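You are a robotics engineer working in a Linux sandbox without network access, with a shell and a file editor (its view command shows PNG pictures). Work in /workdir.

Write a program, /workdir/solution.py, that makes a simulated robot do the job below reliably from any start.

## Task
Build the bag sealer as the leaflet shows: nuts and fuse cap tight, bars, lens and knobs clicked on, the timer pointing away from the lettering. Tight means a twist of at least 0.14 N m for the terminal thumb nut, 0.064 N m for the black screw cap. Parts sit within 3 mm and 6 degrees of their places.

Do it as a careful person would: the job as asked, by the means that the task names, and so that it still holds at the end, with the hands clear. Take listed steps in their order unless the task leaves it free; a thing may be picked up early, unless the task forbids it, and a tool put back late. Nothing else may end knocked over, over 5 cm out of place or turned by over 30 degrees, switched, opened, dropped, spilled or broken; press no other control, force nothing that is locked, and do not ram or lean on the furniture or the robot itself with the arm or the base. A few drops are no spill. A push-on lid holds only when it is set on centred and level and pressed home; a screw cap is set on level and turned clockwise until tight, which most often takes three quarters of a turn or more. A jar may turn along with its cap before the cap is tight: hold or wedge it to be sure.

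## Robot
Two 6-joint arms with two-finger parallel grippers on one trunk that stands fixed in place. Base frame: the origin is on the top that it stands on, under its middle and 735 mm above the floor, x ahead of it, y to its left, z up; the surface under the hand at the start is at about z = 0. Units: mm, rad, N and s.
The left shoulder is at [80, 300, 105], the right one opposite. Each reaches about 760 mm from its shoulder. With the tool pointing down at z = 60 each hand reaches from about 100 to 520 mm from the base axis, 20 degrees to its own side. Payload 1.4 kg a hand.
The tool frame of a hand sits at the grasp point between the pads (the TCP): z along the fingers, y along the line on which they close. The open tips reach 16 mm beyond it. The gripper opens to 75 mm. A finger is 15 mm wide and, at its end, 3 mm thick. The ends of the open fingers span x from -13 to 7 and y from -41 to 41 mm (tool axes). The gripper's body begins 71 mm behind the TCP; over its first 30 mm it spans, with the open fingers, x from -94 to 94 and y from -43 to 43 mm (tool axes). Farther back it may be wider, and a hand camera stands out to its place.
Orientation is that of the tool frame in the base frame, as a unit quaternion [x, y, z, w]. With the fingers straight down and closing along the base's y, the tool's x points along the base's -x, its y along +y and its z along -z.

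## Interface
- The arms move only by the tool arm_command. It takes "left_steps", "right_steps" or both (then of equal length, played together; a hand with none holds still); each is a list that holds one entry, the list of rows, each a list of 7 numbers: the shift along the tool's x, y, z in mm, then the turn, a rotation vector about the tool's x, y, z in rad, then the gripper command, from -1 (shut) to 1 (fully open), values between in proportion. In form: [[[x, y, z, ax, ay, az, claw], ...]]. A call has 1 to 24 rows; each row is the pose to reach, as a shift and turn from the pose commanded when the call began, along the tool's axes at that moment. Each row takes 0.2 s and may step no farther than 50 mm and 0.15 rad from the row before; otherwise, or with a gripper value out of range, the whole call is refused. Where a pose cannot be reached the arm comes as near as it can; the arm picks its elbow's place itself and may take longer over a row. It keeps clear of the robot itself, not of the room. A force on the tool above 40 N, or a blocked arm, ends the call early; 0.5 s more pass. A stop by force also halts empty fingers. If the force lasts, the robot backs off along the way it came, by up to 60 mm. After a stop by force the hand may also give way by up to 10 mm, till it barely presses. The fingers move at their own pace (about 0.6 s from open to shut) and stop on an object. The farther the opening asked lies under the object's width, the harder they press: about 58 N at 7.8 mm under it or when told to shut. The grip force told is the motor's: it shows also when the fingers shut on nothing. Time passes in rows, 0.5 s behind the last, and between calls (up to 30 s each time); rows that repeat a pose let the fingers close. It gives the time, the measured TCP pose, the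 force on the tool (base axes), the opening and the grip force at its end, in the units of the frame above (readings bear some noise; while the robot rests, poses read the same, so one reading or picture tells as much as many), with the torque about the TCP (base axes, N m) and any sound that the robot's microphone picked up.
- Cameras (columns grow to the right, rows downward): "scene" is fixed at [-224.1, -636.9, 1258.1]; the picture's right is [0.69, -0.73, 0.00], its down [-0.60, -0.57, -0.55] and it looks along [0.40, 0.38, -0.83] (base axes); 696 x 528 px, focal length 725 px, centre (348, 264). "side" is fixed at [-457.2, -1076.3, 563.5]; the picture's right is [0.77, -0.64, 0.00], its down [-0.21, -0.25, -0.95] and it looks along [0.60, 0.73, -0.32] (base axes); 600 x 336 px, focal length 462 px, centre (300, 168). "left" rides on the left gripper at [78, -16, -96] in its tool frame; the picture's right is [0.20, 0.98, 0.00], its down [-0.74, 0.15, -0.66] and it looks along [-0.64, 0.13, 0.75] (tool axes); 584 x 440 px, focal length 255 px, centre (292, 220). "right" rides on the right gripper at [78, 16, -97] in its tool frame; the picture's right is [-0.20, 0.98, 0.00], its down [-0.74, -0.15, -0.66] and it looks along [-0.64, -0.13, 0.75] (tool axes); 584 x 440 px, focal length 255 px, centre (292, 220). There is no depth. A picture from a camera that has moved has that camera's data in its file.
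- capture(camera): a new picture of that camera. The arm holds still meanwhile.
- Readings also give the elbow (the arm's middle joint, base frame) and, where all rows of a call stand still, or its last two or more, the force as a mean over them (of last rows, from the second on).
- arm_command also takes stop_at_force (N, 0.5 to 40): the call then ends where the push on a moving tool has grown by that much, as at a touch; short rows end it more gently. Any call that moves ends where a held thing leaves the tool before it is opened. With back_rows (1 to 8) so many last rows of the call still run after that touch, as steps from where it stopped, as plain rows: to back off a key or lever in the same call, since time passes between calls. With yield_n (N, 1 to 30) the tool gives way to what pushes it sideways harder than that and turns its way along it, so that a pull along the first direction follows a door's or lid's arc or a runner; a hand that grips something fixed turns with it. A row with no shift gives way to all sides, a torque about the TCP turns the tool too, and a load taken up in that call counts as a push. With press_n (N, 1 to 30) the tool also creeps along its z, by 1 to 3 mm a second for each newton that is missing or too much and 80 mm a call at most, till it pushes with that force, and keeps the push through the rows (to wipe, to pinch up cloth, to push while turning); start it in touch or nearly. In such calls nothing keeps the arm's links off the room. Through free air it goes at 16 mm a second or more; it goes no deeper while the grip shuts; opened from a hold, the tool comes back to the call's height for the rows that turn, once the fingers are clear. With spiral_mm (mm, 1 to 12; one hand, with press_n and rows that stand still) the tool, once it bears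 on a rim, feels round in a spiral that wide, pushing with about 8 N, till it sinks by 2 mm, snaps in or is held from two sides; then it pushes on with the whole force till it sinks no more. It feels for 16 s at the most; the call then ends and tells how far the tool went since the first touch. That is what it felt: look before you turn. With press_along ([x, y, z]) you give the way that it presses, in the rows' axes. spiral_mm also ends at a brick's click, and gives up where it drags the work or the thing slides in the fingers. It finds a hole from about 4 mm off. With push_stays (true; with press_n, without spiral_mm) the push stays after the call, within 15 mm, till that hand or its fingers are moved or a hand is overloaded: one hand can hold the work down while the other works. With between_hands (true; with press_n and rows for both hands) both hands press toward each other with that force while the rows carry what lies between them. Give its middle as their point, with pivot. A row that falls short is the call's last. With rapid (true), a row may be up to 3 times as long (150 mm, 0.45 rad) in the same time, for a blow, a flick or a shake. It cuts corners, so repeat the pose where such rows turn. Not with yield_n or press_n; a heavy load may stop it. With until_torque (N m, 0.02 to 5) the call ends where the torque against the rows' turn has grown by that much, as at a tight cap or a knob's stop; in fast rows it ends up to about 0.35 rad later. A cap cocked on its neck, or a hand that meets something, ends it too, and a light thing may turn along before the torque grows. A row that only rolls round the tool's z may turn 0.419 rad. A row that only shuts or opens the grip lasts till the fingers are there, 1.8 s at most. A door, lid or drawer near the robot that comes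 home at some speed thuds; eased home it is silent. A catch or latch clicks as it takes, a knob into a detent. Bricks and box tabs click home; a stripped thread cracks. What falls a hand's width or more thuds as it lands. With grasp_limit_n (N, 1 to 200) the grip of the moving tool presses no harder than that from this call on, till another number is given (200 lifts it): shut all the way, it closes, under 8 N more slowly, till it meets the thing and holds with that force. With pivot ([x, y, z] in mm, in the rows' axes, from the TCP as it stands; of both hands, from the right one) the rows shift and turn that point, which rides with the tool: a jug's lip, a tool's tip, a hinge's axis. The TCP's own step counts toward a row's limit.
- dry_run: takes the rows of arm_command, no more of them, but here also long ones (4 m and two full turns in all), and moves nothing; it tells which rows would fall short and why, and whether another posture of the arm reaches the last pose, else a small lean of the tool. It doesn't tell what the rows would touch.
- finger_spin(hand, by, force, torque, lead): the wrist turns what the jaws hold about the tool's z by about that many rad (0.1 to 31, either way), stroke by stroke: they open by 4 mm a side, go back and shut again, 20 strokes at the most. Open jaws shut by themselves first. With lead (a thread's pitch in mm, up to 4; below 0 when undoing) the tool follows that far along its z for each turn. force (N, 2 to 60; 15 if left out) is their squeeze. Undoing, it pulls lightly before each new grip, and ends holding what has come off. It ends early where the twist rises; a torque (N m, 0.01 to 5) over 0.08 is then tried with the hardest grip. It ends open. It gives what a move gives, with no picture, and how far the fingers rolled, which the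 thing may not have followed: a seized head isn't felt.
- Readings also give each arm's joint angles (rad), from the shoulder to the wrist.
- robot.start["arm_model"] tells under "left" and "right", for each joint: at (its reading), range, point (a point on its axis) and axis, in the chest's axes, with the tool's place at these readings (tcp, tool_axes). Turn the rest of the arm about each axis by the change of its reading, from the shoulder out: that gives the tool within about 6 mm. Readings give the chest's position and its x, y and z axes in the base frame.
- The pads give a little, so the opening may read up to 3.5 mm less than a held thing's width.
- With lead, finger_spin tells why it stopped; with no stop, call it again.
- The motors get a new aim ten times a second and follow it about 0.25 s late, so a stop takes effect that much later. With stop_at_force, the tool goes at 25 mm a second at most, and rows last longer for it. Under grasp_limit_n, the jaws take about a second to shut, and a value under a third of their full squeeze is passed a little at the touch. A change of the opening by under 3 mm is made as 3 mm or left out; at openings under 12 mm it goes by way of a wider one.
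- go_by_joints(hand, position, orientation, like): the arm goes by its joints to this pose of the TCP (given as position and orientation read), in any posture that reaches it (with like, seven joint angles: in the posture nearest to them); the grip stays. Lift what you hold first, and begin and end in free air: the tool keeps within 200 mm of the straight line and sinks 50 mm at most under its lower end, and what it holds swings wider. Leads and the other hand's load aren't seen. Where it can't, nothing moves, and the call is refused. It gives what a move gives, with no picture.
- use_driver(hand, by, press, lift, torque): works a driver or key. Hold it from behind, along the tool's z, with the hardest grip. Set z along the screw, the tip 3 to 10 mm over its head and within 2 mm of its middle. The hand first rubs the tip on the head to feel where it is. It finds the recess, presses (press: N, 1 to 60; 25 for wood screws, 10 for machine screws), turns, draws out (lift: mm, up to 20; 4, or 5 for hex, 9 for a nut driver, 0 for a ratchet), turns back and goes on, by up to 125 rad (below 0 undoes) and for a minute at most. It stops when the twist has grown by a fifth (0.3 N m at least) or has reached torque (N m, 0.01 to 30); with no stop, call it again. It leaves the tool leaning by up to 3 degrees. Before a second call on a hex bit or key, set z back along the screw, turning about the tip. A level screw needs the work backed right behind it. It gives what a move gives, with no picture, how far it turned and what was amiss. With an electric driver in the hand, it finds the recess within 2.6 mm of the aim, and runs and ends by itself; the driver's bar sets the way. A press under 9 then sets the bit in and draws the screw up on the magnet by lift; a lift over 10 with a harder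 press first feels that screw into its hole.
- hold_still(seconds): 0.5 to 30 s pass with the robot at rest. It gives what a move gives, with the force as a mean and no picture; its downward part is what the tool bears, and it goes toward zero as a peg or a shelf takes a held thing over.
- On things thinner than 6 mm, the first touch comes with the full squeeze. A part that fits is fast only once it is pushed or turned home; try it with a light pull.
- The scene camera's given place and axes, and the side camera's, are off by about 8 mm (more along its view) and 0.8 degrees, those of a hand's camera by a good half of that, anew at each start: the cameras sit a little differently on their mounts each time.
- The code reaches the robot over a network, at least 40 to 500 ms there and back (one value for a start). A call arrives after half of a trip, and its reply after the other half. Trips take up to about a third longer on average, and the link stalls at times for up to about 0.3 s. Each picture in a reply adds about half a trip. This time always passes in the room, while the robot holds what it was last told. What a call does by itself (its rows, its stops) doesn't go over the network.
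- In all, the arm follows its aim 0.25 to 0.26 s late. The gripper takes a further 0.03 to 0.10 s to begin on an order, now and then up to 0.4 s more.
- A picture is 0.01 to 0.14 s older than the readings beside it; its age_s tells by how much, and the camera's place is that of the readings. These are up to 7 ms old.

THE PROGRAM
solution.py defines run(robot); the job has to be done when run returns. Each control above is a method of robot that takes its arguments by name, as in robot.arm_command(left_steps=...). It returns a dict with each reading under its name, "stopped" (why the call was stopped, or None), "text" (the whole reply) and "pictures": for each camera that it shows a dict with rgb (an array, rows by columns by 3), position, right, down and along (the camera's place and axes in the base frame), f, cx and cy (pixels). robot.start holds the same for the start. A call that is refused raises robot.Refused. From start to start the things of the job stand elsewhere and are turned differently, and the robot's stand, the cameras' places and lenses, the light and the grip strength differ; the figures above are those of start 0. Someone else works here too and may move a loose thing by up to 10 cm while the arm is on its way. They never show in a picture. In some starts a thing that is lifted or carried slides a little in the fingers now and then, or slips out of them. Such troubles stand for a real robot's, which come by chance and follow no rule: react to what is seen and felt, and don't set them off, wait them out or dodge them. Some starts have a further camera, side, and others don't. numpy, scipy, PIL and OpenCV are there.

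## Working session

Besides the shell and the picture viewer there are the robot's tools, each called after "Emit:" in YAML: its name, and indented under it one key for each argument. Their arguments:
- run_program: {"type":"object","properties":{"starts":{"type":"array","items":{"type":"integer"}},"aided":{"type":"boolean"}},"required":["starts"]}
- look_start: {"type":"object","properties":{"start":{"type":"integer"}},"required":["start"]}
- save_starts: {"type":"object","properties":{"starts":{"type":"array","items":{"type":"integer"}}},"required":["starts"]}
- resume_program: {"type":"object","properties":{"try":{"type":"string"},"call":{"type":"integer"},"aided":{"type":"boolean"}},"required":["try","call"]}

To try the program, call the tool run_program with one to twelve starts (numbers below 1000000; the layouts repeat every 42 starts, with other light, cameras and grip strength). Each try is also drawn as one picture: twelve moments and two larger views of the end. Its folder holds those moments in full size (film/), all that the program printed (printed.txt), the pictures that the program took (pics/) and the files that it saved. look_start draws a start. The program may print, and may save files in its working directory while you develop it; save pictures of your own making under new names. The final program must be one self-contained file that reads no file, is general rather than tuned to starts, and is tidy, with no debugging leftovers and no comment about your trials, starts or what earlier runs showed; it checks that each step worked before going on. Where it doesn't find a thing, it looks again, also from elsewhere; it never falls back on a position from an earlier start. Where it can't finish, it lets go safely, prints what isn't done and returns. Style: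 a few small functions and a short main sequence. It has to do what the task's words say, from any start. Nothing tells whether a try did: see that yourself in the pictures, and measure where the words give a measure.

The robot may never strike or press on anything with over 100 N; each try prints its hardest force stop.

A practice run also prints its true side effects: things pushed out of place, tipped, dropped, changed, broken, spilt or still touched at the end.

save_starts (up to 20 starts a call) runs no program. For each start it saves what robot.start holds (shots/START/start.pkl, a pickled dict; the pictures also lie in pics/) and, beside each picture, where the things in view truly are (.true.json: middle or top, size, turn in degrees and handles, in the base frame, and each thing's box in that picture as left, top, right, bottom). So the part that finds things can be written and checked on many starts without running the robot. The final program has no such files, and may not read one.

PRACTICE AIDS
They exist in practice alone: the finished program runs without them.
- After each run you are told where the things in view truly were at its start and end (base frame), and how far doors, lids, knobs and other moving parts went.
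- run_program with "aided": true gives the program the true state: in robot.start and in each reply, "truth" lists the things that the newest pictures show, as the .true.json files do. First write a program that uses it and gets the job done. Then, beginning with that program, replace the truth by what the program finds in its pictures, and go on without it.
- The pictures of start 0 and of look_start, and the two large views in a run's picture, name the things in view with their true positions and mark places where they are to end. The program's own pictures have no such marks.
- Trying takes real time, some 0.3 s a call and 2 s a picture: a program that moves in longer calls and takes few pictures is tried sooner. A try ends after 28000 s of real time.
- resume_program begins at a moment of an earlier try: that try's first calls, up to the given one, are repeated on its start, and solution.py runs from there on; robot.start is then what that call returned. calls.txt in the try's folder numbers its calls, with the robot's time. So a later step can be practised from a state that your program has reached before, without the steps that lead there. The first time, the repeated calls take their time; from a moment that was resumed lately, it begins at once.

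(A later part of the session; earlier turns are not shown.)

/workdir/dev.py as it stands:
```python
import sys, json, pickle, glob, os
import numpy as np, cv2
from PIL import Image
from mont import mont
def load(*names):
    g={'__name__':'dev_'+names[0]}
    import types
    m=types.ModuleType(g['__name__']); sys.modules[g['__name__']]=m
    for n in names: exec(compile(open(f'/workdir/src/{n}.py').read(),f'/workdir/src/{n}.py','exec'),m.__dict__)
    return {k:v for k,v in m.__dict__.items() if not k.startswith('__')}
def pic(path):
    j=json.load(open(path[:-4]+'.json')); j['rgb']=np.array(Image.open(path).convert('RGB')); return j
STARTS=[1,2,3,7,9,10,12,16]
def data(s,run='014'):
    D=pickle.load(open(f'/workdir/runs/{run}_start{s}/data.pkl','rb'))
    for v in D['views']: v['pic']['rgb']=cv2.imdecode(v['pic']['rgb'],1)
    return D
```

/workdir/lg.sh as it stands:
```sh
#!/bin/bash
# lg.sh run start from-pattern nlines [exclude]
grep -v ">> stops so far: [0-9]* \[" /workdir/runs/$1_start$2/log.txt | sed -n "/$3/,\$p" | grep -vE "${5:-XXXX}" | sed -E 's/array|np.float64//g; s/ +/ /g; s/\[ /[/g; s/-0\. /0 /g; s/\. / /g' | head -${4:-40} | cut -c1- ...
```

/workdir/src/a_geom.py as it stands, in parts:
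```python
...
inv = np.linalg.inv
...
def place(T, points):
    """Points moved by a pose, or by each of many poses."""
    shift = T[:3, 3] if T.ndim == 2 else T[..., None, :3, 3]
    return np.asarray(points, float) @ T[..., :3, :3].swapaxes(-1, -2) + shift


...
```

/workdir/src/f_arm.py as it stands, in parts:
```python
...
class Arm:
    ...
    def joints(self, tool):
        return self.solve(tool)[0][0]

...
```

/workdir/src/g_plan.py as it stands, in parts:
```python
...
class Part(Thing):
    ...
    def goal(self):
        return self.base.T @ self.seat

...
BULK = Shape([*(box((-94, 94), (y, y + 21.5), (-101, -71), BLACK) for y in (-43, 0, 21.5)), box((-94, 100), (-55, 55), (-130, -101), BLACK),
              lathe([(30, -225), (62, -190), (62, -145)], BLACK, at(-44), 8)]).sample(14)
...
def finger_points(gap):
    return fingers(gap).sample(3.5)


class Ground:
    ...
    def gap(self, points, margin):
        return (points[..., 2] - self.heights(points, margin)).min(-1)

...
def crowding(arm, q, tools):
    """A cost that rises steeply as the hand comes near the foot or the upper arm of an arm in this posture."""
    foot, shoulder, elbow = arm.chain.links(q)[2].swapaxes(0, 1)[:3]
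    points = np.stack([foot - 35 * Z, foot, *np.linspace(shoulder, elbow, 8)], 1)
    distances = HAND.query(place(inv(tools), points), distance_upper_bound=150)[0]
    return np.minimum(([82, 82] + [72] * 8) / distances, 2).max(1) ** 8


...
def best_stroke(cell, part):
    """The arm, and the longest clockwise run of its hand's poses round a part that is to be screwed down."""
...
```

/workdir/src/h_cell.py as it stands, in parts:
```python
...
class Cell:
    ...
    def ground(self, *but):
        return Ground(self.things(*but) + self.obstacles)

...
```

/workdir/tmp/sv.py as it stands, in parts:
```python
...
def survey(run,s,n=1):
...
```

```bash
cd /workdir && ls runs/025_start6 | grep -v "^s[0-9]" | head; ./lg.sh 025 6 "== nut t 1328" 120 "see h|still|RES|down|calibr|tray|body|leaflet|bore" | sed -n 1,60p; ./lg.sh 025 3 "== nut t 687" 200 "see h|locate|settled|measure|miss|slid|still|RES|down|calibr|tray|body|leaflet|bore" | grep -E "stroke|inspect|TROUBLE|==|TRUE" | head -30
```

```text
calls.txt
creep.txt
film
film.png
log.txt
pics
printed.txt
solution.py
survey1.pkl
survey2.pkl
== nut t 1328.8 cpu 170
plan nut left take 1.1 on 1.2 direct 2.3 spots 0 contact [0 0 10] tilt -22.5 inset 11
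 settled 1 0.8 [0.9] extra 
 settled 1 0.7 [0.4] extra 
 gap 19.7 width 20.7 51.0
 measure 0.55 [-0.3 0.2 0.3 -0.3 0.2 0 ]
 locate 0.70 [3.1 -1.9 -0.1 0 0.3 0.1]
 measure 0.53 [0.2 0 -0.1 0 0.1 0 ]
 locate 0.72 [-1 2 0.4 0 -0.1 -0.1]
 measure 0.54 [0.2 0.1 -0.1 0 -0.4 0 ]
 miss [3.2 -1.1 2.5] tilt 0.2 t 1361.8
 settled 6 0.3 [0.9] extra 
 locate 0.73 [-0.3 -0.4 -0.3 0.1 0 0 ]
 measure 0.54 [0.3 0.1 -0.2 0.1 -0.1 0 ]
 miss [0.2 0.4 0.4] tilt 0.5 t 1372.3
 lined [-0.2 -0.5 17.4] tilt 0.6 F [1.8 -0.7 0.7] gap 19.7
 entered [-0.2 -0.9 11 ] tilt 0.6 F [-3.7 -0.2 -0.1] gap 19.7
 slid [0.5 -0.4 5.1] tilt 0.4 F [2.3 1.2 2.6] gap 19.7
 locate 0.73 [0.2 0.6 0 0.2 0.2 -0.2]
 measure 0.56 [0.4 0.2 -0.4 -0.5 -0.1 0.1]
 looked [0 0.3 5.2] tilt 0.2 F [2.3 1.2 2.6] gap 19.7
 TRUE nut (([0.3, 1.4, 5.6]), 0, (-50.0))
 relaxed [0 0.3 5.2] tilt 0.2 F [2.3 1.2 2.6] gap 19.7
 TRUE nut (([0.3, 1.4, 5.6]), 0, (-50.0))
 locate 0.74 [-0.1 -1.1 0.4 -0.3 -0.2 0 ]
 inspect 0.67 0.65 [-0.8 -0.1 5.5 -0.5 0.3 -0.1] [-0.4 -0.1 5.2 -1.2 0.2 0.2]
 TRUE nut (([0.3, 1.4, 5.6]), 0, (-50.0))
stroke right 180.0 lean 7
 locate 0.58 [0.8 -0.3 1.2 -0.8 0.6 -0.2]
 locate 0.62 [0 0.7 -1.7 0.1 0 0 ]
 settled 2 1.4 [-1.1] extra 
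 stroke 50 gap 19.4 50.7 torque [0.44, 0.2, 0.35] F [-1.4, -3.0, 2.3] lag [-0.6 18.2 0.5 28.3 37.9 71.4] t 1412.3
 settled 3 1.1 [-0.4] extra 
 stroke 50 gap 19.4 50.9 torque [0.53, 0.26, 0.28] F [-0.4, -2.4, 3.0] lag [-2.2 18.8 -1.3 28.3 41.4 61.2] t 1430.6
 locate 0.72 [-0.3 -0.3 0.8 0.1 -0.4 0 ]
 inspect 0.31 0.60 [0.8 -0.1 0.4 0.5 0.2 0 ] [-0.8 -0.8 4.7 -2.8 2.5 -1 ]
 TRUE nut (([0.3, 1.4, 4.6]), 0, (-33.0))
TROUBLE the nut does not come tight
stroke right 180.0 lean 7
 locate 0.64 [-0.5 -1.3 -0.1 -0.7 0.9 -0.7]
 locate 0.63 [-0.1 0.7 -0.5 -0.1 0 0.3]
 settled 2 1.3 [-1.4] extra 
 stroke 50 gap 19.7 51.7 torque [0.48, -0.01, 0.19] F [-2.9, -3.6, 2.5] lag [2 26.6 -8.1 29.1 29 57.8] t 1563.7
 settled 9 2.8 [-0.1] extra [[0, -3, 0, 0, 26, 1], [0, 0, -4, 17, 0, 0], [0, 0, 0, -4, 10, 0], [0, 0, 0, 24, 0, -4]]
 stroke 50 gap 20.1 51.0 torque [0.46, 0.17, 0.2] F [-1.3, -4.3, 3.9] lag [0.7 24.8 -5.7 27.6 30.8 60.6] t 1593.3
 settled 9 2.1 [-0.1] extra [[0, -2, 0, 0, 30, -2], [0, 0, -3, 18, 0, 0], [0, 0, 0, -4, 17, 0], [4, 0, 0, 44, 0, -4]]
 stroke 50 gap 19.4 50.9 torque [0.05, 0.62, 0.75] F [-2.9, -1.8, 0.8] lag [-13.6 16.1 -10.3 13.8 61.1 110.8] t 1623.1
 settled 2 1.4 [-1.8] extra 
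 stroke 50 gap 19.7 50.8 torque [0.34, 0.17, 0.16] F [-2.2, -3.9, 2.7] lag [0 23.2 -3 25.8 24.8 59.8] t 1639.5
 settled 9 2.6 [0.1] extra [[0, 2, 0, 0, 21, -3], [6, 0, 1, 26, 0, 3], [0, 0, 0, -4, 27, 0], [6, 0, 0, 56, 0, -4]]
 stroke 50 gap 19.4 51.2 torque [0.0, 0.57, 0.75] F [-3.0, -1.4, -0.3] lag [-14.3 14.4 -7.7 10 61 108.1] t 1668.9
 locate 0.74 [1.6 -0.2 0.8 -0.1 -0.6 0 ]
 inspect 0.59 0.61 [1.4 0 0.5 -0.6 -0.1 -0.1] [0 -0.8 2.1 -3.1 0.4 0 ]
 TRUE nut (([-0.7, 1.4, 2.6]), 0, (-147.0))
== cover t 1672.0 cpu 193
plan cover left take 0.8 on 1.1 direct 2.0 spots 0 contact [0 0 13.5] tilt -15.0 inset 11
 settled 2 0.9 [0 0.2] extra 
 settled 2 1.1 [1.3 1 ] extra 
 gap 19.0 width 19 12.3
 measure 0.69 [0.2 -0.1 -0.1 -0.4 0.1 0.4]
== nut t 687.1 cpu 112
 TRUE nut (([-0.4, -0.5, 5.6]), 0, (151.0))
 TRUE nut (([-0.4, -0.5, 5.6]), 0, (151.0))
 inspect 0.64 0.65 [-0.7 0 5.4 -0.7 0.9 0 ] [-0.7 -0.1 5.3 -1.1 1.2 0 ]
 TRUE nut (([-0.4, -0.5, 5.6]), 0, (151.0))
stroke right 180.0 lean 15
 stroke 50 gap 20.0 45.2 torque [0.12, 0.01, 0.08] F [-4.3, -6.7, -0.8] lag [6.8 33.5 -16.9 7.5 14 52.9] t 756.5
 stroke 50 gap 19.8 44.1 torque [0.29, 0.09, 0.1] F [-4.8, -6.8, -0.1] lag [6.7 25.6 -12.7 1.1 21.5 53.6] t 771.1
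 stroke 50 gap 19.5 45.3 torque [0.35, -0.01, 0.09] F [-5.4, -8.1, -0.3] lag [7.1 30.1 -18.1 7.7 16.2 50.6] t 784.1
 stroke 50 gap 20.0 45.6 torque [0.13, 0.05, 0.1] F [-4.7, -6.6, -0.4] lag [7.4 31.5 -19.3 6.9 20.4 50.6] t 798.7
 stroke 50 gap 20.0 45.7 torque [0.38, 0.0, 0.06] F [-4.5, -7.7, 0.3] lag [7.2 22.9 -7.7 -4.4 21.7 49.3] t 813.4
 stroke 50 gap 19.5 44.5 torque [0.44, -0.09, 0.13] F [-4.0, -7.6, 0.1] lag [7.5 27.6 -14.8 5.3 15.1 52.8] t 826.4
 stroke 50 gap 19.8 45.3 torque [0.15, 0.13, 0.1] F [-3.9, -6.5, 0.1] lag [6.9 24.3 -10.9 -0.1 17 45.5] t 842.6
 stroke 50 gap 20.0 46.0 torque [0.45, 0.11, 0.16] F [-3.5, -7.7, 0.7] lag [8.7 25.7 -13.5 2.4 24.4 51.6] t 857.3
 stroke 50 gap 19.5 44.7 torque [0.24, 0.14, 0.15] F [-3.2, -7.1, 0.2] lag [8.6 23.7 -11.3 -1.1 20.5 46.8] t 870.4
 stroke 50 gap 19.8 45.1 torque [0.25, 0.12, 0.11] F [-4.2, -7.1, -0.4] lag [7.7 32.1 -22.3 10.7 23.3 55.2] t 885.3
 stroke 50 gap 19.8 45.4 torque [0.18, 0.09, 0.08] F [-4.6, -6.9, -0.5] lag [7.6 29.6 -17.7 6.4 21.7 50.6] t 899.7
 stroke 50 gap 19.8 45.2 torque [0.17, 0.13, 0.09] F [-4.1, -7.1, -0.6] lag [7.7 27.1 -14.3 3.5 20.8 50.5] t 914.2
 stroke 50 gap 19.5 44.6 torque [0.31, -0.04, 0.39] F [-4.4, -7.4, 0.0] lag [4.6 30.5 -18.6 13.9 9.2 75.8] t 929.0
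 stroke 50 gap 19.8 45.8 torque [0.17, 0.07, 0.28] F [-3.6, -7.7, 0.4] lag [4.3 27.1 -14.4 9 6.5 68.7] t 943.4
 inspect 0.40 0.66 [0.2 -2.1 0.1 -0.6 1 0.1] [0.4 -2.5 0.3 1.3 1.6 0.5]
 TRUE nut (([-0.4, -0.5, 0.6]), 0, (96.0))
TROUBLE the nut does not come tight
stroke right 180.0 lean 7
 stroke 50 gap 19.5 43.7 torque [0.21, 0.01, 0.39] F [4.8, 4.7, 3.3] lag [-0.7 -20.1 25.8 6.7 -3.4 74.7] t 1076.0
 stroke 50 gap 19.5 43.5 torque [0.14, 0.06, 0.38] F [6.7, 4.5, 4.0] lag [-2.1 -20.9 26.8 3.7 -7.9 63 ] t 1095.2
 inspect 0.19 0.66 [-0.3 -0.2 -0.1 0 -0.2 0.1] [4 -4.6 -0.3 -2 2.1 2.3]
 TRUE nut (([-0.4, -0.5, 0.6]), 0, (94.0))
TROUBLE the nut does not come tight
stroke right 180.0 lean 7
```

```bash
cd /workdir/tmp && cat > t1.py <<'E'
from sv import *
c=survey('025',6,2)
nuts=[p for p in c.parts if p.name=='nut']
print([p.done for p in c.parts])
p=nuts[1]
print('body',c.body.T[:3,3],'nut',p.goal[:3,3],'leaflet',c.obstacles[-1].T[:3,3])
arm,grip,tools=best_stroke(c,p)
print(arm.side,len(tools),grip.cost,(inv(grip.tool)@np.r_[grip.contact,1]))
g=c.ground(p)
for k in range(0,len(tools),2):
    T=tools[k]; q=arm.joints(T)
    f=place(T,finger_points(33)); b=place(T,BULK)
    print(k,q.round(2),'finger gap %.1f'%g.gap(f,1),'bulk %.1f'%g.gap(b,7),'crowd %.2f'%crowding(arm,q[None],T[None])[0],'cam',place(T,[78,16,-96]))
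E
python3 t1.py; grep -n "" ../runs/025_start6/calls.txt | awk 'NR%1==0' | grep -E " 14(0|1|2|3)[0-9]\." | head -30 | cut -c1-160
```

```text
[False, False, False, False, False, False, False, False, False, False, False, False, False, False, False]
body [287.5  59.   -0. ] nut [300.7 -90.9  81.3] leaflet [528.2  12.4   0. ]
right 24 0.0 [-1.  0.  7.  1.]
0 [ 0.8  0.2  1.7  1.3  1.4 -1.9] finger gap 13.7 bulk 76.1 crowd 0.00 cam [ 372.6 -150.1  183.1]
2 [ 0.8  0.2  1.7  1.2  1.4 -1.6] finger gap 14.2 bulk 74.3 crowd 0.00 cam [ 354.9 -166.7  183.1]
4 [ 0.8  0.2  1.7  1.2  1.4 -1.3] finger gap 18.6 bulk 76.1 crowd 0.00 cam [ 333.4 -178.1  183.1]
6 [ 0.8  0.2  1.7  1.2  1.4 -1.1] finger gap 19.7 bulk 76.1 crowd 0.00 cam [ 309.7 -183.6  183.1]
8 [ 0.8  0.2  1.7  1.1  1.4 -0.8] finger gap 19.7 bulk 76.1 crowd 0.00 cam [ 285.4 -182.8  183.1]
10 [ 0.8  0.2  1.7  1.1  1.5 -0.6] finger gap 19.7 bulk 76.1 crowd 0.00 cam [ 262.1 -175.7  183.1]
12 [ 0.7  0.2  1.7  1.1  1.5 -0.3] finger gap 18.6 bulk 76.1 crowd 0.00 cam [ 241.5 -162.9  183.1]
14 [ 0.7  0.2  1.7  1.1  1.5 -0.1] finger gap 14.6 bulk 74.3 crowd 0.00 cam [ 224.9 -145.1  183.1]
16 [0.7 0.2 1.7 1.1 1.6 0.2] finger gap 13.7 bulk 76.1 crowd 0.00 cam [ 213.5 -123.6  183.1]
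18 [0.7 0.2 1.7 1.1 1.6 0.4] finger gap 13.3 bulk 76.1 crowd 0.00 cam [208.  -99.9 183.1]
20 [0.7 0.2 1.7 1.1 1.6 0.7] finger gap 13.3 bulk 76.1 crowd 0.00 cam [208.8 -75.6 183.1]
22 [0.7 0.2 1.7 1.2 1.6 0.9] finger gap 13.7 bulk 76.1 crowd 0.00 cam [215.9 -52.4 183.1]
822:822 1400.3 s arm_command
823:823 1402.1 s arm_command
824:824 1402.3 s capture
825:825 1404.2 s arm_command
826:826 1405.8 s arm_command
827:827 1406.9 s arm_command
828:828 1412.3 s arm_command
829:829 1413.6 s arm_command
830:830 1419.1 s arm_command
831:831 1420.7 s arm_command
832:832 1422.4 s arm_command
833:833 1424.1 s arm_command
834:834 1425.1 s arm_command
835:835 1430.6 s arm_command
836:836 1431.6 s arm_command
837:837 1433.7 s arm_command
838:838 1433.8 s capture
839:839 1434.2 s capture
840:840 1436.6 s arm_command
841:841 1439.0 s arm_command
```

View /workdir/runs/025_start6/film.png

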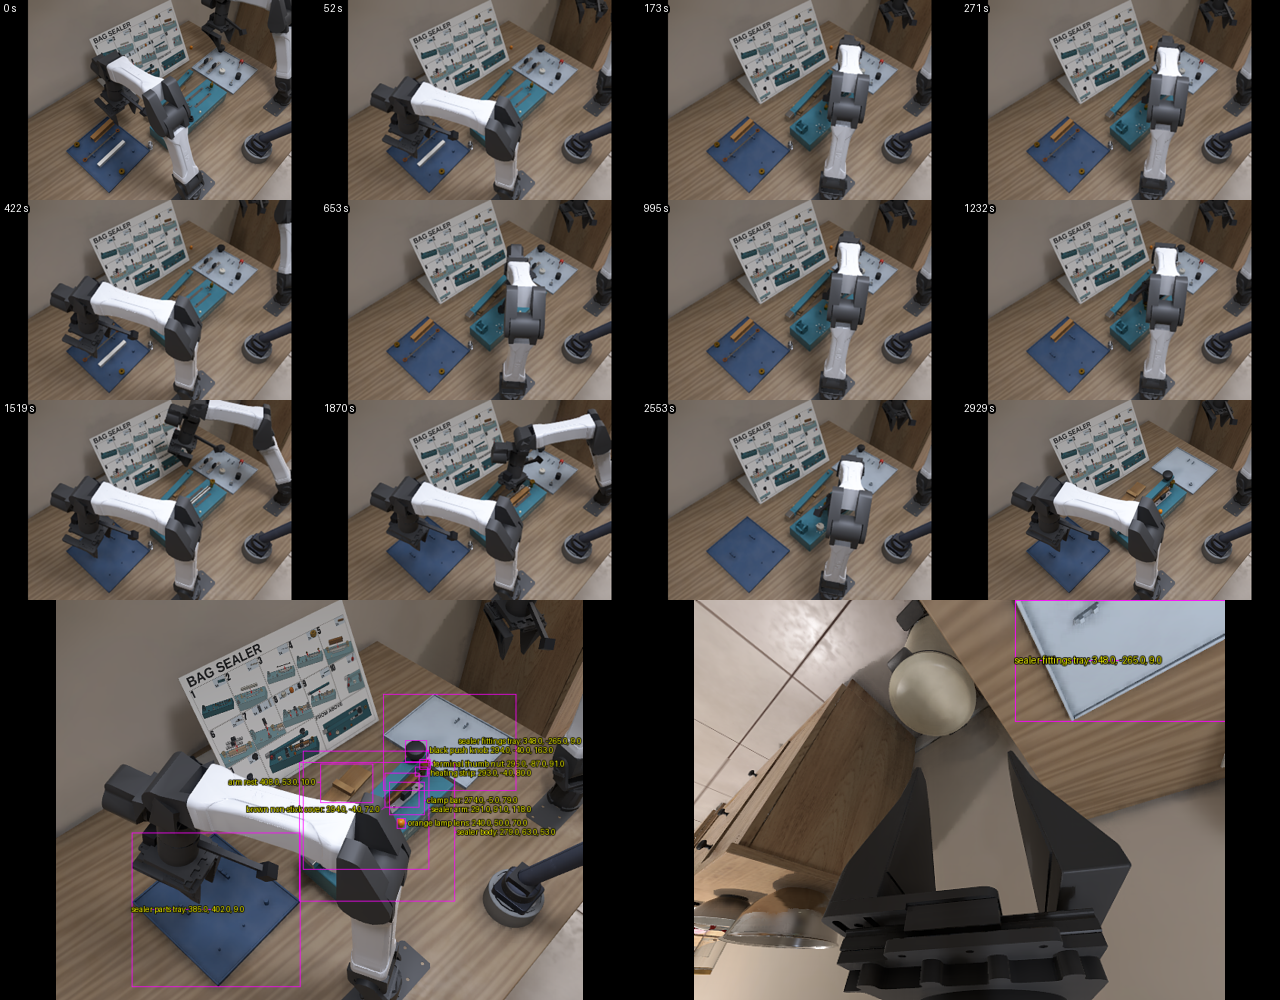

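```bash
cd /workdir && ./lg.sh 025 6 "== insul" 400 "see h|still|RES|down|calibr|tray|body|leaflet|bore|^ +(lever|insulator|strip|cover|bar|knob|pin|timer|cap|lens|nut|spring|fuse) [0-9-]|locate|settled|miss|slid \[" | head -64
```

```text
== insulator t 0.0 cpu 1
plan insulator left take 0.7 on 1.0 direct 1.7 spots 0 contact [0 0 10.5] tilt -15.0 inset 11
 gap 13.3 width 14 43.9
 measure 0.75 [-0.1 0.2 0.3 0.8 -0.2 0.3]
 measure 0.61 [0 0.4 0.3 2.2 -0.2 0.5]
 measure 0.73 [-0.1 0.2 0.3 0.9 -0.2 0.2]
 measure 0.72 [0 0.1 0.2 1.3 -0.1 0.2]
 lined [0.4 -0.3 10 ] tilt 0.6 yaw -0.2 F [-0.6 -0.4 -0.7] gap 13.3
 entered [-0.1 -0.4 3.8] tilt 0.3 yaw -0.2 F [-1.5 -0.9 0.9] gap 13.3
 wiggled [-0.2 -0.2 3.6] tilt 0.1 yaw -0.1 F [1 0.2 2.8] gap 13.3
 wiggled [-0.2 -0.9 2.5] tilt 0.2 yaw -0.0 F [0.2 0 4 ] gap 13.3
 measure 0.72 [0.3 0.1 -0.4 0.7 0.9 0.2]
 looked [-1.6 -0.5 3 ] tilt 1.2 yaw 0.2 F [2.5 1.9 4.2] gap 13.3
 TRUE insulator (([-2.8, -0.1, 4.9]), 2, (-179.0))
 measure 0.73 [-0.1 0.2 0.3 1.2 0.6 0.2]
 measure 0.64 [-0.1 0.2 0.5 0.9 0.6 0.3]
 lined [0.2 0.5 10 ] tilt 1.1 yaw -0.0 F [-0.5 -0.7 -0.9] gap 13.3
 entered [-0.3 -0.5 2.6] tilt 0.9 yaw -0.1 F [-2.6 -3 0.3] gap 13.3
 wiggled [-0.4 -0.1 3.7] tilt 1.0 yaw -0.3 F [0.3 -0.7 3.1] gap 13.3
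 wiggled [-0.6 -0.4 3.5] tilt 0.9 yaw -0.3 F [0.4 0.9 3.9] gap 13.3
 measure 0.70 [0.4 0.1 -0.5 0.4 1.4 0.3]
 looked [-1.9 -0.4 3.4] tilt 1.3 yaw 0.0 F [0.1 -0.5 2.2] gap 13.3
 TRUE insulator (([-2.8, -0.1, 4.9]), 2, (-179.0))
 measure 0.66 [0 0.2 0.1 0.8 1.1 0.2]
 measure 0.72 [0.1 0.1 -0.1 0.7 1.3 0.3]
 lined [0.1 -0.4 10.6] tilt 0.4 yaw -0.1 F [-0.1 -0.8 -0.2] gap 13.3
 entered [-0.5 -0.8 4.3] tilt 1.5 yaw -0.1 F [-2.3 -1.5 0.9] gap 13.3
 wiggled [-0.8 -0.7 4 ] tilt 0.0 yaw -0.2 F [0.8 1 4 ] gap 13.3
 wiggled [-1.1 -0.2 3.1] tilt 0.2 yaw 0.1 F [1.4 1.2 4 ] gap 13.3
 measure 0.68 [0.2 0.1 -0.3 1.1 3.3 0.1]
 looked [-1 -0.5 1.8] tilt 2.0 yaw 0.2 F [1.7 0.9 4.2] gap 13.3
 TRUE insulator (([-1.8, -0.2, 3.9]), 3, (-179.0))
 measure 0.70 [-0.2 0.2 0.4 1.2 3.1 0.2]
 measure 0.57 [-0.2 0.2 0.4 0.7 3 0.2]
 measure 0.60 [-0.2 0.2 0.3 0.9 3 0.2]
 measure 0.56 [-0.2 0.1 0.2 0.8 3.1 0.2]
 lined [0.2 0.4 12.2] tilt 1.4 yaw -0.1 F [-0.1 -0.7 -0.8] gap 13.3
 entered [-0.7 -0.2 3.1] tilt 0.6 yaw -0.1 F [-1.4 -1.3 0.9] gap 13.3
 wiggled [-1.7 1.2 2 ] tilt 0.8 yaw 0.1 F [-1.7 -1.1 3.1] gap 13.3
 measure 0.53 [1.4 0.3 -0.5 0.8 4 0.3]
 SLID 0.62 [0.9 0 -1.6 -0.1 5.2 0.2]
 SLID 0.64 [0.6 0.1 -1.1 0.1 5 0.3]
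 looked [-3.1 -0.1 2.2] tilt 2.8 yaw 0.2 F [2 1.2 4.2] gap 13.3
 TRUE insulator (([-3.8, 0.9, 3.9]), 3, (-179.0))
 measure 0.62 [-0.6 0.1 0.8 0.7 -0.3 -0.2]
 measure 0.59 [-0.6 0.1 0.9 0.4 -0.3 -0.1]
 lined [0.2 0.4 11.3] tilt 0.3 yaw 0.0 F [1.8 0.7 -0.7] gap 13.3
 entered [0 -0.3 3.4] tilt 1.4 yaw 0.1 F [-0.9 -1.9 1 ] gap 13.3
 wiggled [-0.6 0.3 4.4] tilt 0.4 yaw 0.4 F [-0.5 -1.1 3.3] gap 13.3
 wiggled [-0.3 -0.3 3.2] tilt 0.3 yaw 0.3 F [-0.7 -1 2.2] gap 13.3
 measure 0.71 [0.1 0.1 -0.1 0.1 1.3 -0.2]
 looked [-1.8 0 3.4] tilt 1.6 yaw 0.3 F [1.1 0.9 1.9] gap 13.3
 TRUE insulator (([-2.8, 0.9, 4.9]), 2, (-179.0))
 measure 0.60 [-0.8 0.1 1.2 0.3 0.8 0 ]
 measure 0.62 [-0.8 0.1 1.1 0.6 0.7 -0.1]
 measure 0.62 [-0.8 0.2 1.1 0.6 0.8 -0.2]
 lined [0.5 0.2 10.5] tilt 0.6 yaw -0.0 F [-0.6 -0.2 0.7] gap 13.3
 entered [-0.1 0.1 4.2] tilt 1.5 yaw -0.1 F [-0.4 -1.3 1.4] gap 13.3
 wiggled [0.1 0.3 4.1] tilt 0.5 yaw -0.0 F [0.5 0.2 3.5] gap 13.3
 wiggled [-0.7 0.6 3.4] tilt 0.4 yaw 0.4 F [0.6 0.8 3.9] gap 13.3
 measure 0.71 [-0.1 0 0.1 0.1 1.8 0.1]
 looked [-2.1 -0.5 3.8] tilt 1.2 yaw 0.3 F [-1 -0.6 3 ] gap 13.3
 TRUE insulator (([-2.8, -0.1, 4.9]), 2, (-179.0))
TROUBLE the insulator does not go in
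```

```bash
cd /workdir && ./lg.sh 025 6 "TROUBLE the insul" 600 "see h|still|RES|down|calibr|tray|body|leaflet|bore|^ +(lever|insulator|strip|cover|bar|knob|pin|timer|cap|lens|nut|spring|fuse) [0-9-]|locate|settled|miss|slid \[|measure|wiggled" | head -46; ls runs/025_start6 | grep m_insul | head -30 | tr '\n' ' '
```

```text
TROUBLE the insulator does not go in
plan insulator left take 1.5 on 2.2 direct 3.7 spots 0 contact [0 0 10.5] tilt -30.0 inset 11
 gap 13.3 width 14 42.7
 lined [0.1 0.5 11 ] tilt 0.9 yaw -0.1 F [0 -0.1 -0.2] gap 13.3
 entered [-0.4 0.5 4.3] tilt 0.4 yaw -0.1 F [-1.4 -0.9 1.4] gap 13.3
 looked [-1.8 -0.2 2.1] tilt 2.1 yaw 0.2 F [1.4 0.4 5.3] gap 13.3
 TRUE insulator (([-3.8, -0.1, 4 ]), 3, (-179.0))
 lined [0.4 -0.1 11 ] tilt 0.5 yaw 0.0 F [-0.1 -0.2 -0.9] gap 13.3
 entered [-0.6 0.5 3.8] tilt 1.6 yaw -0.0 F [-0.5 -2 0.3] gap 13.3
 looked [-2 -0.3 4.3] tilt 0.8 yaw 0.4 F [-0.5 -0.2 3.9] gap 13.3
 TRUE insulator (([-4.8, -0.1, 6 ]), 2, (-179.0))
 lined [0.3 -0.1 11.6] tilt 0.3 yaw -0.1 F [-1.5 -2.1 -1.4] gap 13.3
 entered [0 -1 3.9] tilt 1.5 yaw -0.1 F [-0.5 -2.6 0.9] gap 13.3
 looked [-1.3 -0.3 4.3] tilt 1.5 yaw 0.5 F [-0.5 -1.2 3.2] gap 13.3
 TRUE insulator (([-3.8, -0.1, 6 ]), 2, (-179.0))
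 lined [-0.1 -0.1 9.9] tilt 0.5 yaw -0.2 F [2.2 1.4 0.8] gap 13.3
 entered [-0.2 -0.4 6 ] tilt 0.5 yaw -0.3 F [-0.6 -1.1 1.9] gap 13.3
 SLID 0.40 [-0.6 0 -2.6 0.1 2.4 -0.1]
 SLID 0.42 [0.1 0 -2 0.3 3.3 0.1]
 looked [-2.7 -0.3 3.5] tilt 1.6 yaw 0.6 F [0.6 0.3 3.2] gap 13.3
 TRUE insulator (([-4.8, -0.1, 4 ]), 3, (-179.0))
 lined [0.4 -0.1 10.7] tilt 0.6 yaw -0.1 F [-0.9 -1.6 -0.9] gap 13.3
 entered [0.8 -1.4 4.9] tilt 0.4 yaw -0.2 F [-2.1 -2.2 0.9] gap 13.3
 looked [-0.7 -0.4 3.4] tilt 1.4 yaw 0.2 F [1.1 0.6 4 ] gap 13.3
 TRUE insulator (([-2.8, 0.9, 4 ]), 3, (-179.0))
 lined [0.5 0.5 10.5] tilt 0.9 yaw -0.1 F [-0.1 0.2 -0.2] gap 13.3
 entered [0.4 0.9 8.6] tilt 0.9 yaw -0.1 F [-2 -2.7 2.4] gap 13.3
 looked [2.9 0.6 7.3] tilt 1.1 yaw 0.8 F [-0.2 -0.2 1.8] gap 13.3
 TRUE insulator (([-0.7, 1.8, 8 ]), 1, (-178.0))
TROUBLE the insulator does not go in
plan insulator left take 3.2 on 3.5 direct 6.7 spots 0 contact [0 0 10.5] tilt -15.0 inset 11
 gap 13.3 width 14 43.3
 lined [0.4 0.1 11.7] tilt 1.0 yaw 0.0 F [-1.4 -1.5 -1.1] gap 13.3
 entered [0.1 -0.9 4.3] tilt 0.3 yaw -0.0 F [-1.1 -0.5 1.7] gap 13.3
 looked [-1.3 -0.2 1.8] tilt 2.3 yaw 0.4 F [2.5 1.5 4.2] gap 13.3
 TRUE insulator (([-1.8, 0.8, 3.9]), 3, (-179.0))
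 lined [0.7 -0.2 10.8] tilt 0.6 yaw 0.0 F [1.5 1.6 0.3] gap 13.3
 entered [0.1 -0.4 4.4] tilt 0.7 yaw -0.0 F [-0.4 -1.1 0.4] gap 13.3
 looked [-1.4 -0.7 3.4] tilt 0.6 yaw 0.2 F [1.7 2.4 4 ] gap 13.3
 TRUE insulator (([-2.8, -0.1, 4.9]), 2, (-179.0))
 lined [0.7 0.2 10.9] tilt 0.5 yaw -0.1 F [0.4 -0.1 -0.9] gap 13.3
 entered [0 0.6 4.3] tilt 0.7 yaw -0.0 F [-1.4 -1.4 0.6] gap 13.3
 looked [0.9 0.1 1 ] tilt 0.4 yaw 0.0 F [0.4 0.1 0.2] gap 13.3
 TRUE insulator (([-0.8, 0.8, 2.9]), 1, (-179.0))
 relaxed [0.9 0.1 1 ] tilt 0.4 yaw 0.0 F [0.4 0.1 0.2] gap 13.3
 TRUE insulator (([-0.8, 0.8, -0.1]), 0, (-179.0))
s004_m_insulator.pkl s005_m_insulator.pkl s006_m_insulator.pkl s007_m_insulator.pkl s008_m_insulator.pkl s009_m_insulator.pkl s010_m_insulator.pkl s011_m_insulator.pkl s012_m_insulator.pkl s013_m_insulator.pkl s014_m_insulator.pkl s015_m_insulator.pkl s016_m_insulator.pkl s017_m_insulator.pkl s018_m_insulator.pkl s019_m_insulator.pkl s020_m_insulator.pkl s021_m_insulator.pkl s022_m_insulator.pkl s023_m_insulator.pkl s024_m_insulator.pkl s025_m_insulator.pkl s026_m_insulator.pkl s027_m_insulator.pkl s031_m_insulator.pkl s032_m_insulator.pkl s033_m_insulator.pkl s034_m_insulator.pkl s035_m_insulator.pkl s036_m_insulator.pkl 
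```

```bash
cd /workdir && cat sn.py | head -40; ./lg.sh 025 6 "== insul" 400 "see h|still|RES|down|calibr|tray|body|leaflet|bore|^ +(lever|insulator|strip|cover|bar|knob|pin|timer|cap|lens|nut|spring|fuse) [0-9-]|slid \[" | sed -n 4,34p; python3 sn.py runs/025_start6/s00[78]_m_insulator.pkl -w 290 -s 1.5 -c 2
```

```text
import sys; sys.path.insert(0,'/workdir')
from dev import *
globals().update(load('a_geom','c_see','d_models','x_dev'))
def show(f,w=110,scale=2,plain=False):
    d=pickle.load(open(f,'rb')); rgb=cv2.imdecode(d['rgb'],1)[...,::-1]
    v=View(dict(rgb=rgb,f=254.9,cx=292,cy=220),np.ones(3),d['T'],[(fingers(d['gap'],.7),inv(d['mount']))]); v.rgb=rgb.astype(np.float32)
    items=[(SHAPES.get(n) or body_shape(),T) for n,T in d['items']]
    sh,T=items[0]; c=place(T,(sh.points.min(0)+sh.points.max(0))/2)
    im=draw(v,[] if plain else items,scale,around(v,c,w),others=items); cv2.putText(im,f.split('/')[-2][-4:]+' '+f.split('/')[-1][:-4],(2,12),0,.45,(255,255,0)); return im
if __name__=='__main__':
    import argparse
    a=argparse.ArgumentParser(); a.add_argument('f',nargs='+'); a.add_argument('-c',type=int,default=4); a.add_argument('-w',type=int,default=100); a.add_argument('-s',type=int,default=2); a.add_argument('-p',action='store_true')
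    a=a.parse_args(); mont([show(f,a.w,a.s,a.p) for f in a.f],a.c)
 settled 7 1.2 [0.5 0.2] extra 
 gap 13.3 width 14 43.9
 measure 0.75 [-0.1 0.2 0.3 0.8 -0.2 0.3]
 locate 0.74 [1.2 -0.1 0.5 0 0.2 -0.2]
 measure 0.61 [0 0.4 0.3 2.2 -0.2 0.5]
 locate 0.71 [-0.1 -0.4 -0.3 -0.2 0 0.1]
 measure 0.73 [-0.1 0.2 0.3 0.9 -0.2 0.2]
 miss [1.1 2.6 0 1 1.4 0.7] tilt 1.1 t 157.4
 settled 9 1.1 [1.4 1.1] extra [[0, 0, 4, 5, 2, 1], [0, 2, 0, 3, 2, 0], [0, 0, 0, 5, -4, -8], [0, 0, 0, 1, -2, -4]]
 locate 0.71 [0.2 -0.1 0.2 0 0 0 ]
 measure 0.72 [0 0.1 0.2 1.3 -0.1 0.2]
 miss [-0.1 0.2 1.3 -0.1 0.5 1.4] tilt 0.3 t 174.6
 lined [0.4 -0.3 10 ] tilt 0.6 yaw -0.2 F [-0.6 -0.4 -0.7] gap 13.3
 entered [-0.1 -0.4 3.8] tilt 0.3 yaw -0.2 F [-1.5 -0.9 0.9] gap 13.3
 wiggled [-0.2 -0.2 3.6] tilt 0.1 yaw -0.1 F [1 0.2 2.8] gap 13.3
 wiggled [-0.2 -0.9 2.5] tilt 0.2 yaw -0.0 F [0.2 0 4 ] gap 13.3
 locate 0.72 [0.4 0.6 -0.1 0.1 0 -0.2]
 measure 0.72 [0.3 0.1 -0.4 0.7 0.9 0.2]
 looked [-1.6 -0.5 3 ] tilt 1.2 yaw 0.2 F [2.5 1.9 4.2] gap 13.3
 TRUE insulator (([-2.8, -0.1, 4.9]), 2, (-179.0))
 locate 0.71 [-0.4 -0.8 -0.4 -0.1 -0.1 0.3]
 measure 0.73 [-0.1 0.2 0.3 1.2 0.6 0.2]
 miss [-1.4 0.9 0.2 -1.5 1.3 1.7] tilt 1.0 t 192.6
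 settled 9 3.1 [1.1 1 ] extra [[0, 1, 0, 3, 3, 0], [0, 0, -2, -2, 7, 0], [-4, 0, 0, -6, -6, -6], [-4, 0, 0, -4, -6, -6]]
 locate 0.71 [0.3 0.1 0 0 0.1 -0.1]
 measure 0.64 [-0.1 0.2 0.5 0.9 0.6 0.3]
 miss [0.2 -0.4 1 0.1 -0.5 1.8] tilt 0.7 t 209.7
 lined [0.2 0.5 10 ] tilt 1.1 yaw -0.0 F [-0.5 -0.7 -0.9] gap 13.3
 entered [-0.3 -0.5 2.6] tilt 0.9 yaw -0.1 F [-2.6 -3 0.3] gap 13.3
 wiggled [-0.4 -0.1 3.7] tilt 1.0 yaw -0.3 F [0.3 -0.7 3.1] gap 13.3
 wiggled [-0.6 -0.4 3.5] tilt 0.9 yaw -0.3 F [0.4 0.9 3.9] gap 13.3usage: sn.py [-h] [-c C] [-w W] [-s S] [-p] f [f ...]
sn.py: error: argument -s: invalid int value: '1.5'
```

View /workdir/tmp/m.png

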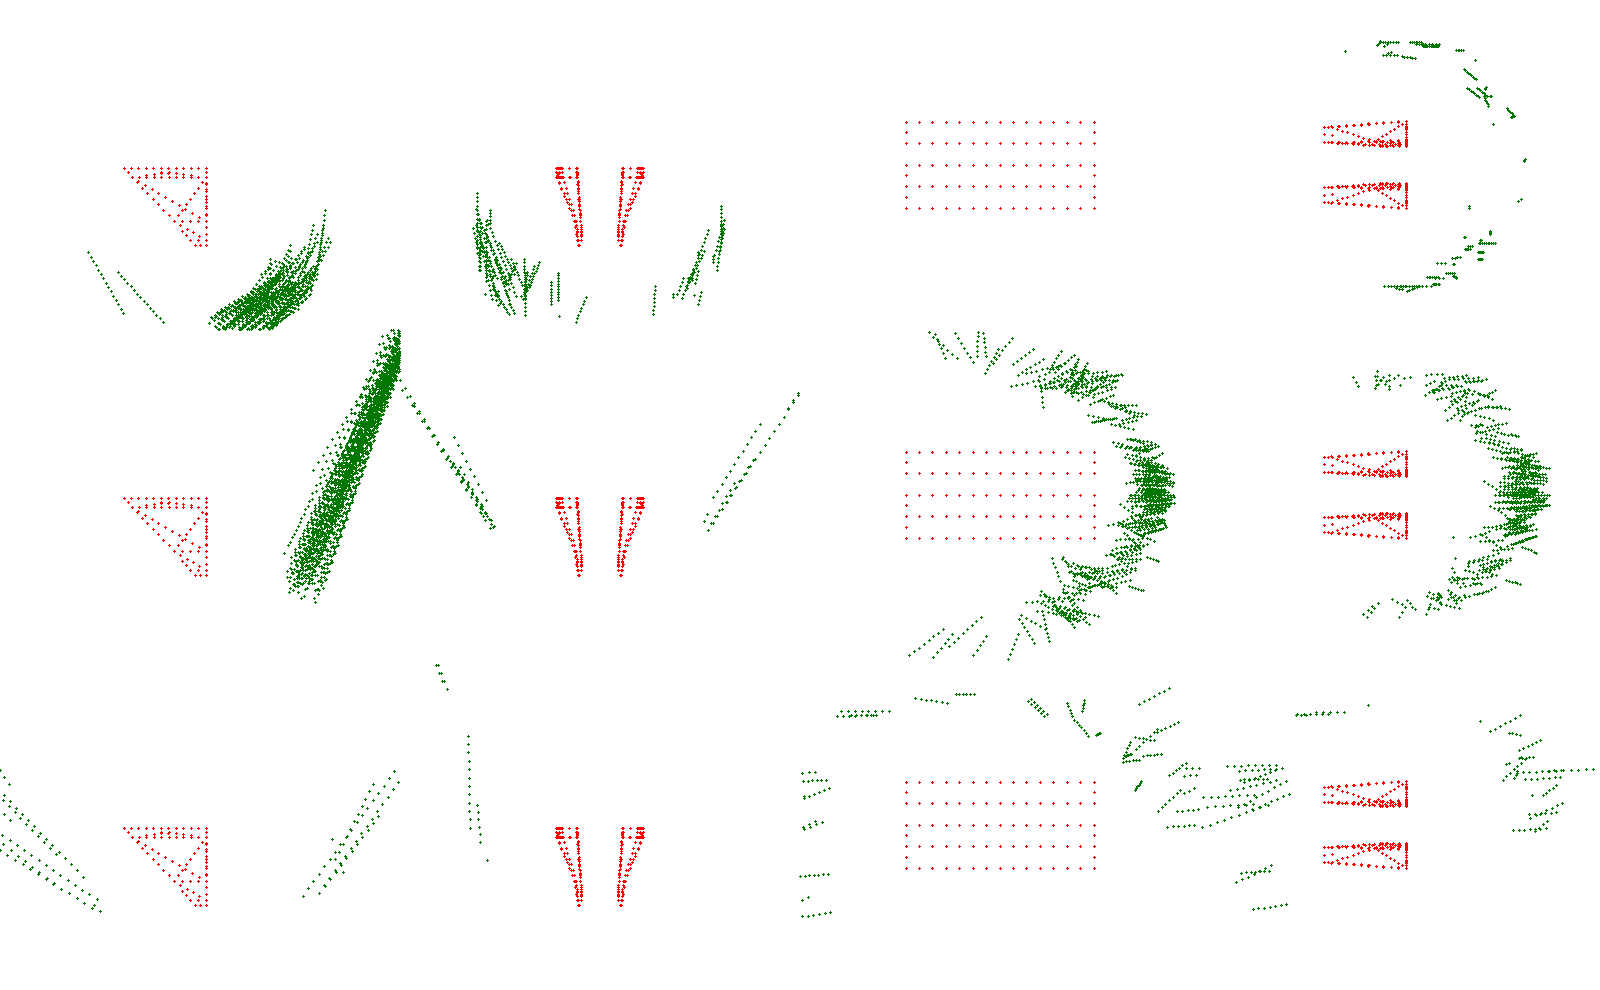

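```bash
cd /workdir && python3 sn.py runs/025_start6/s00[78]_m_insulator.pkl -w 200 -s 2 -c 2
```

```text
(no output)
```

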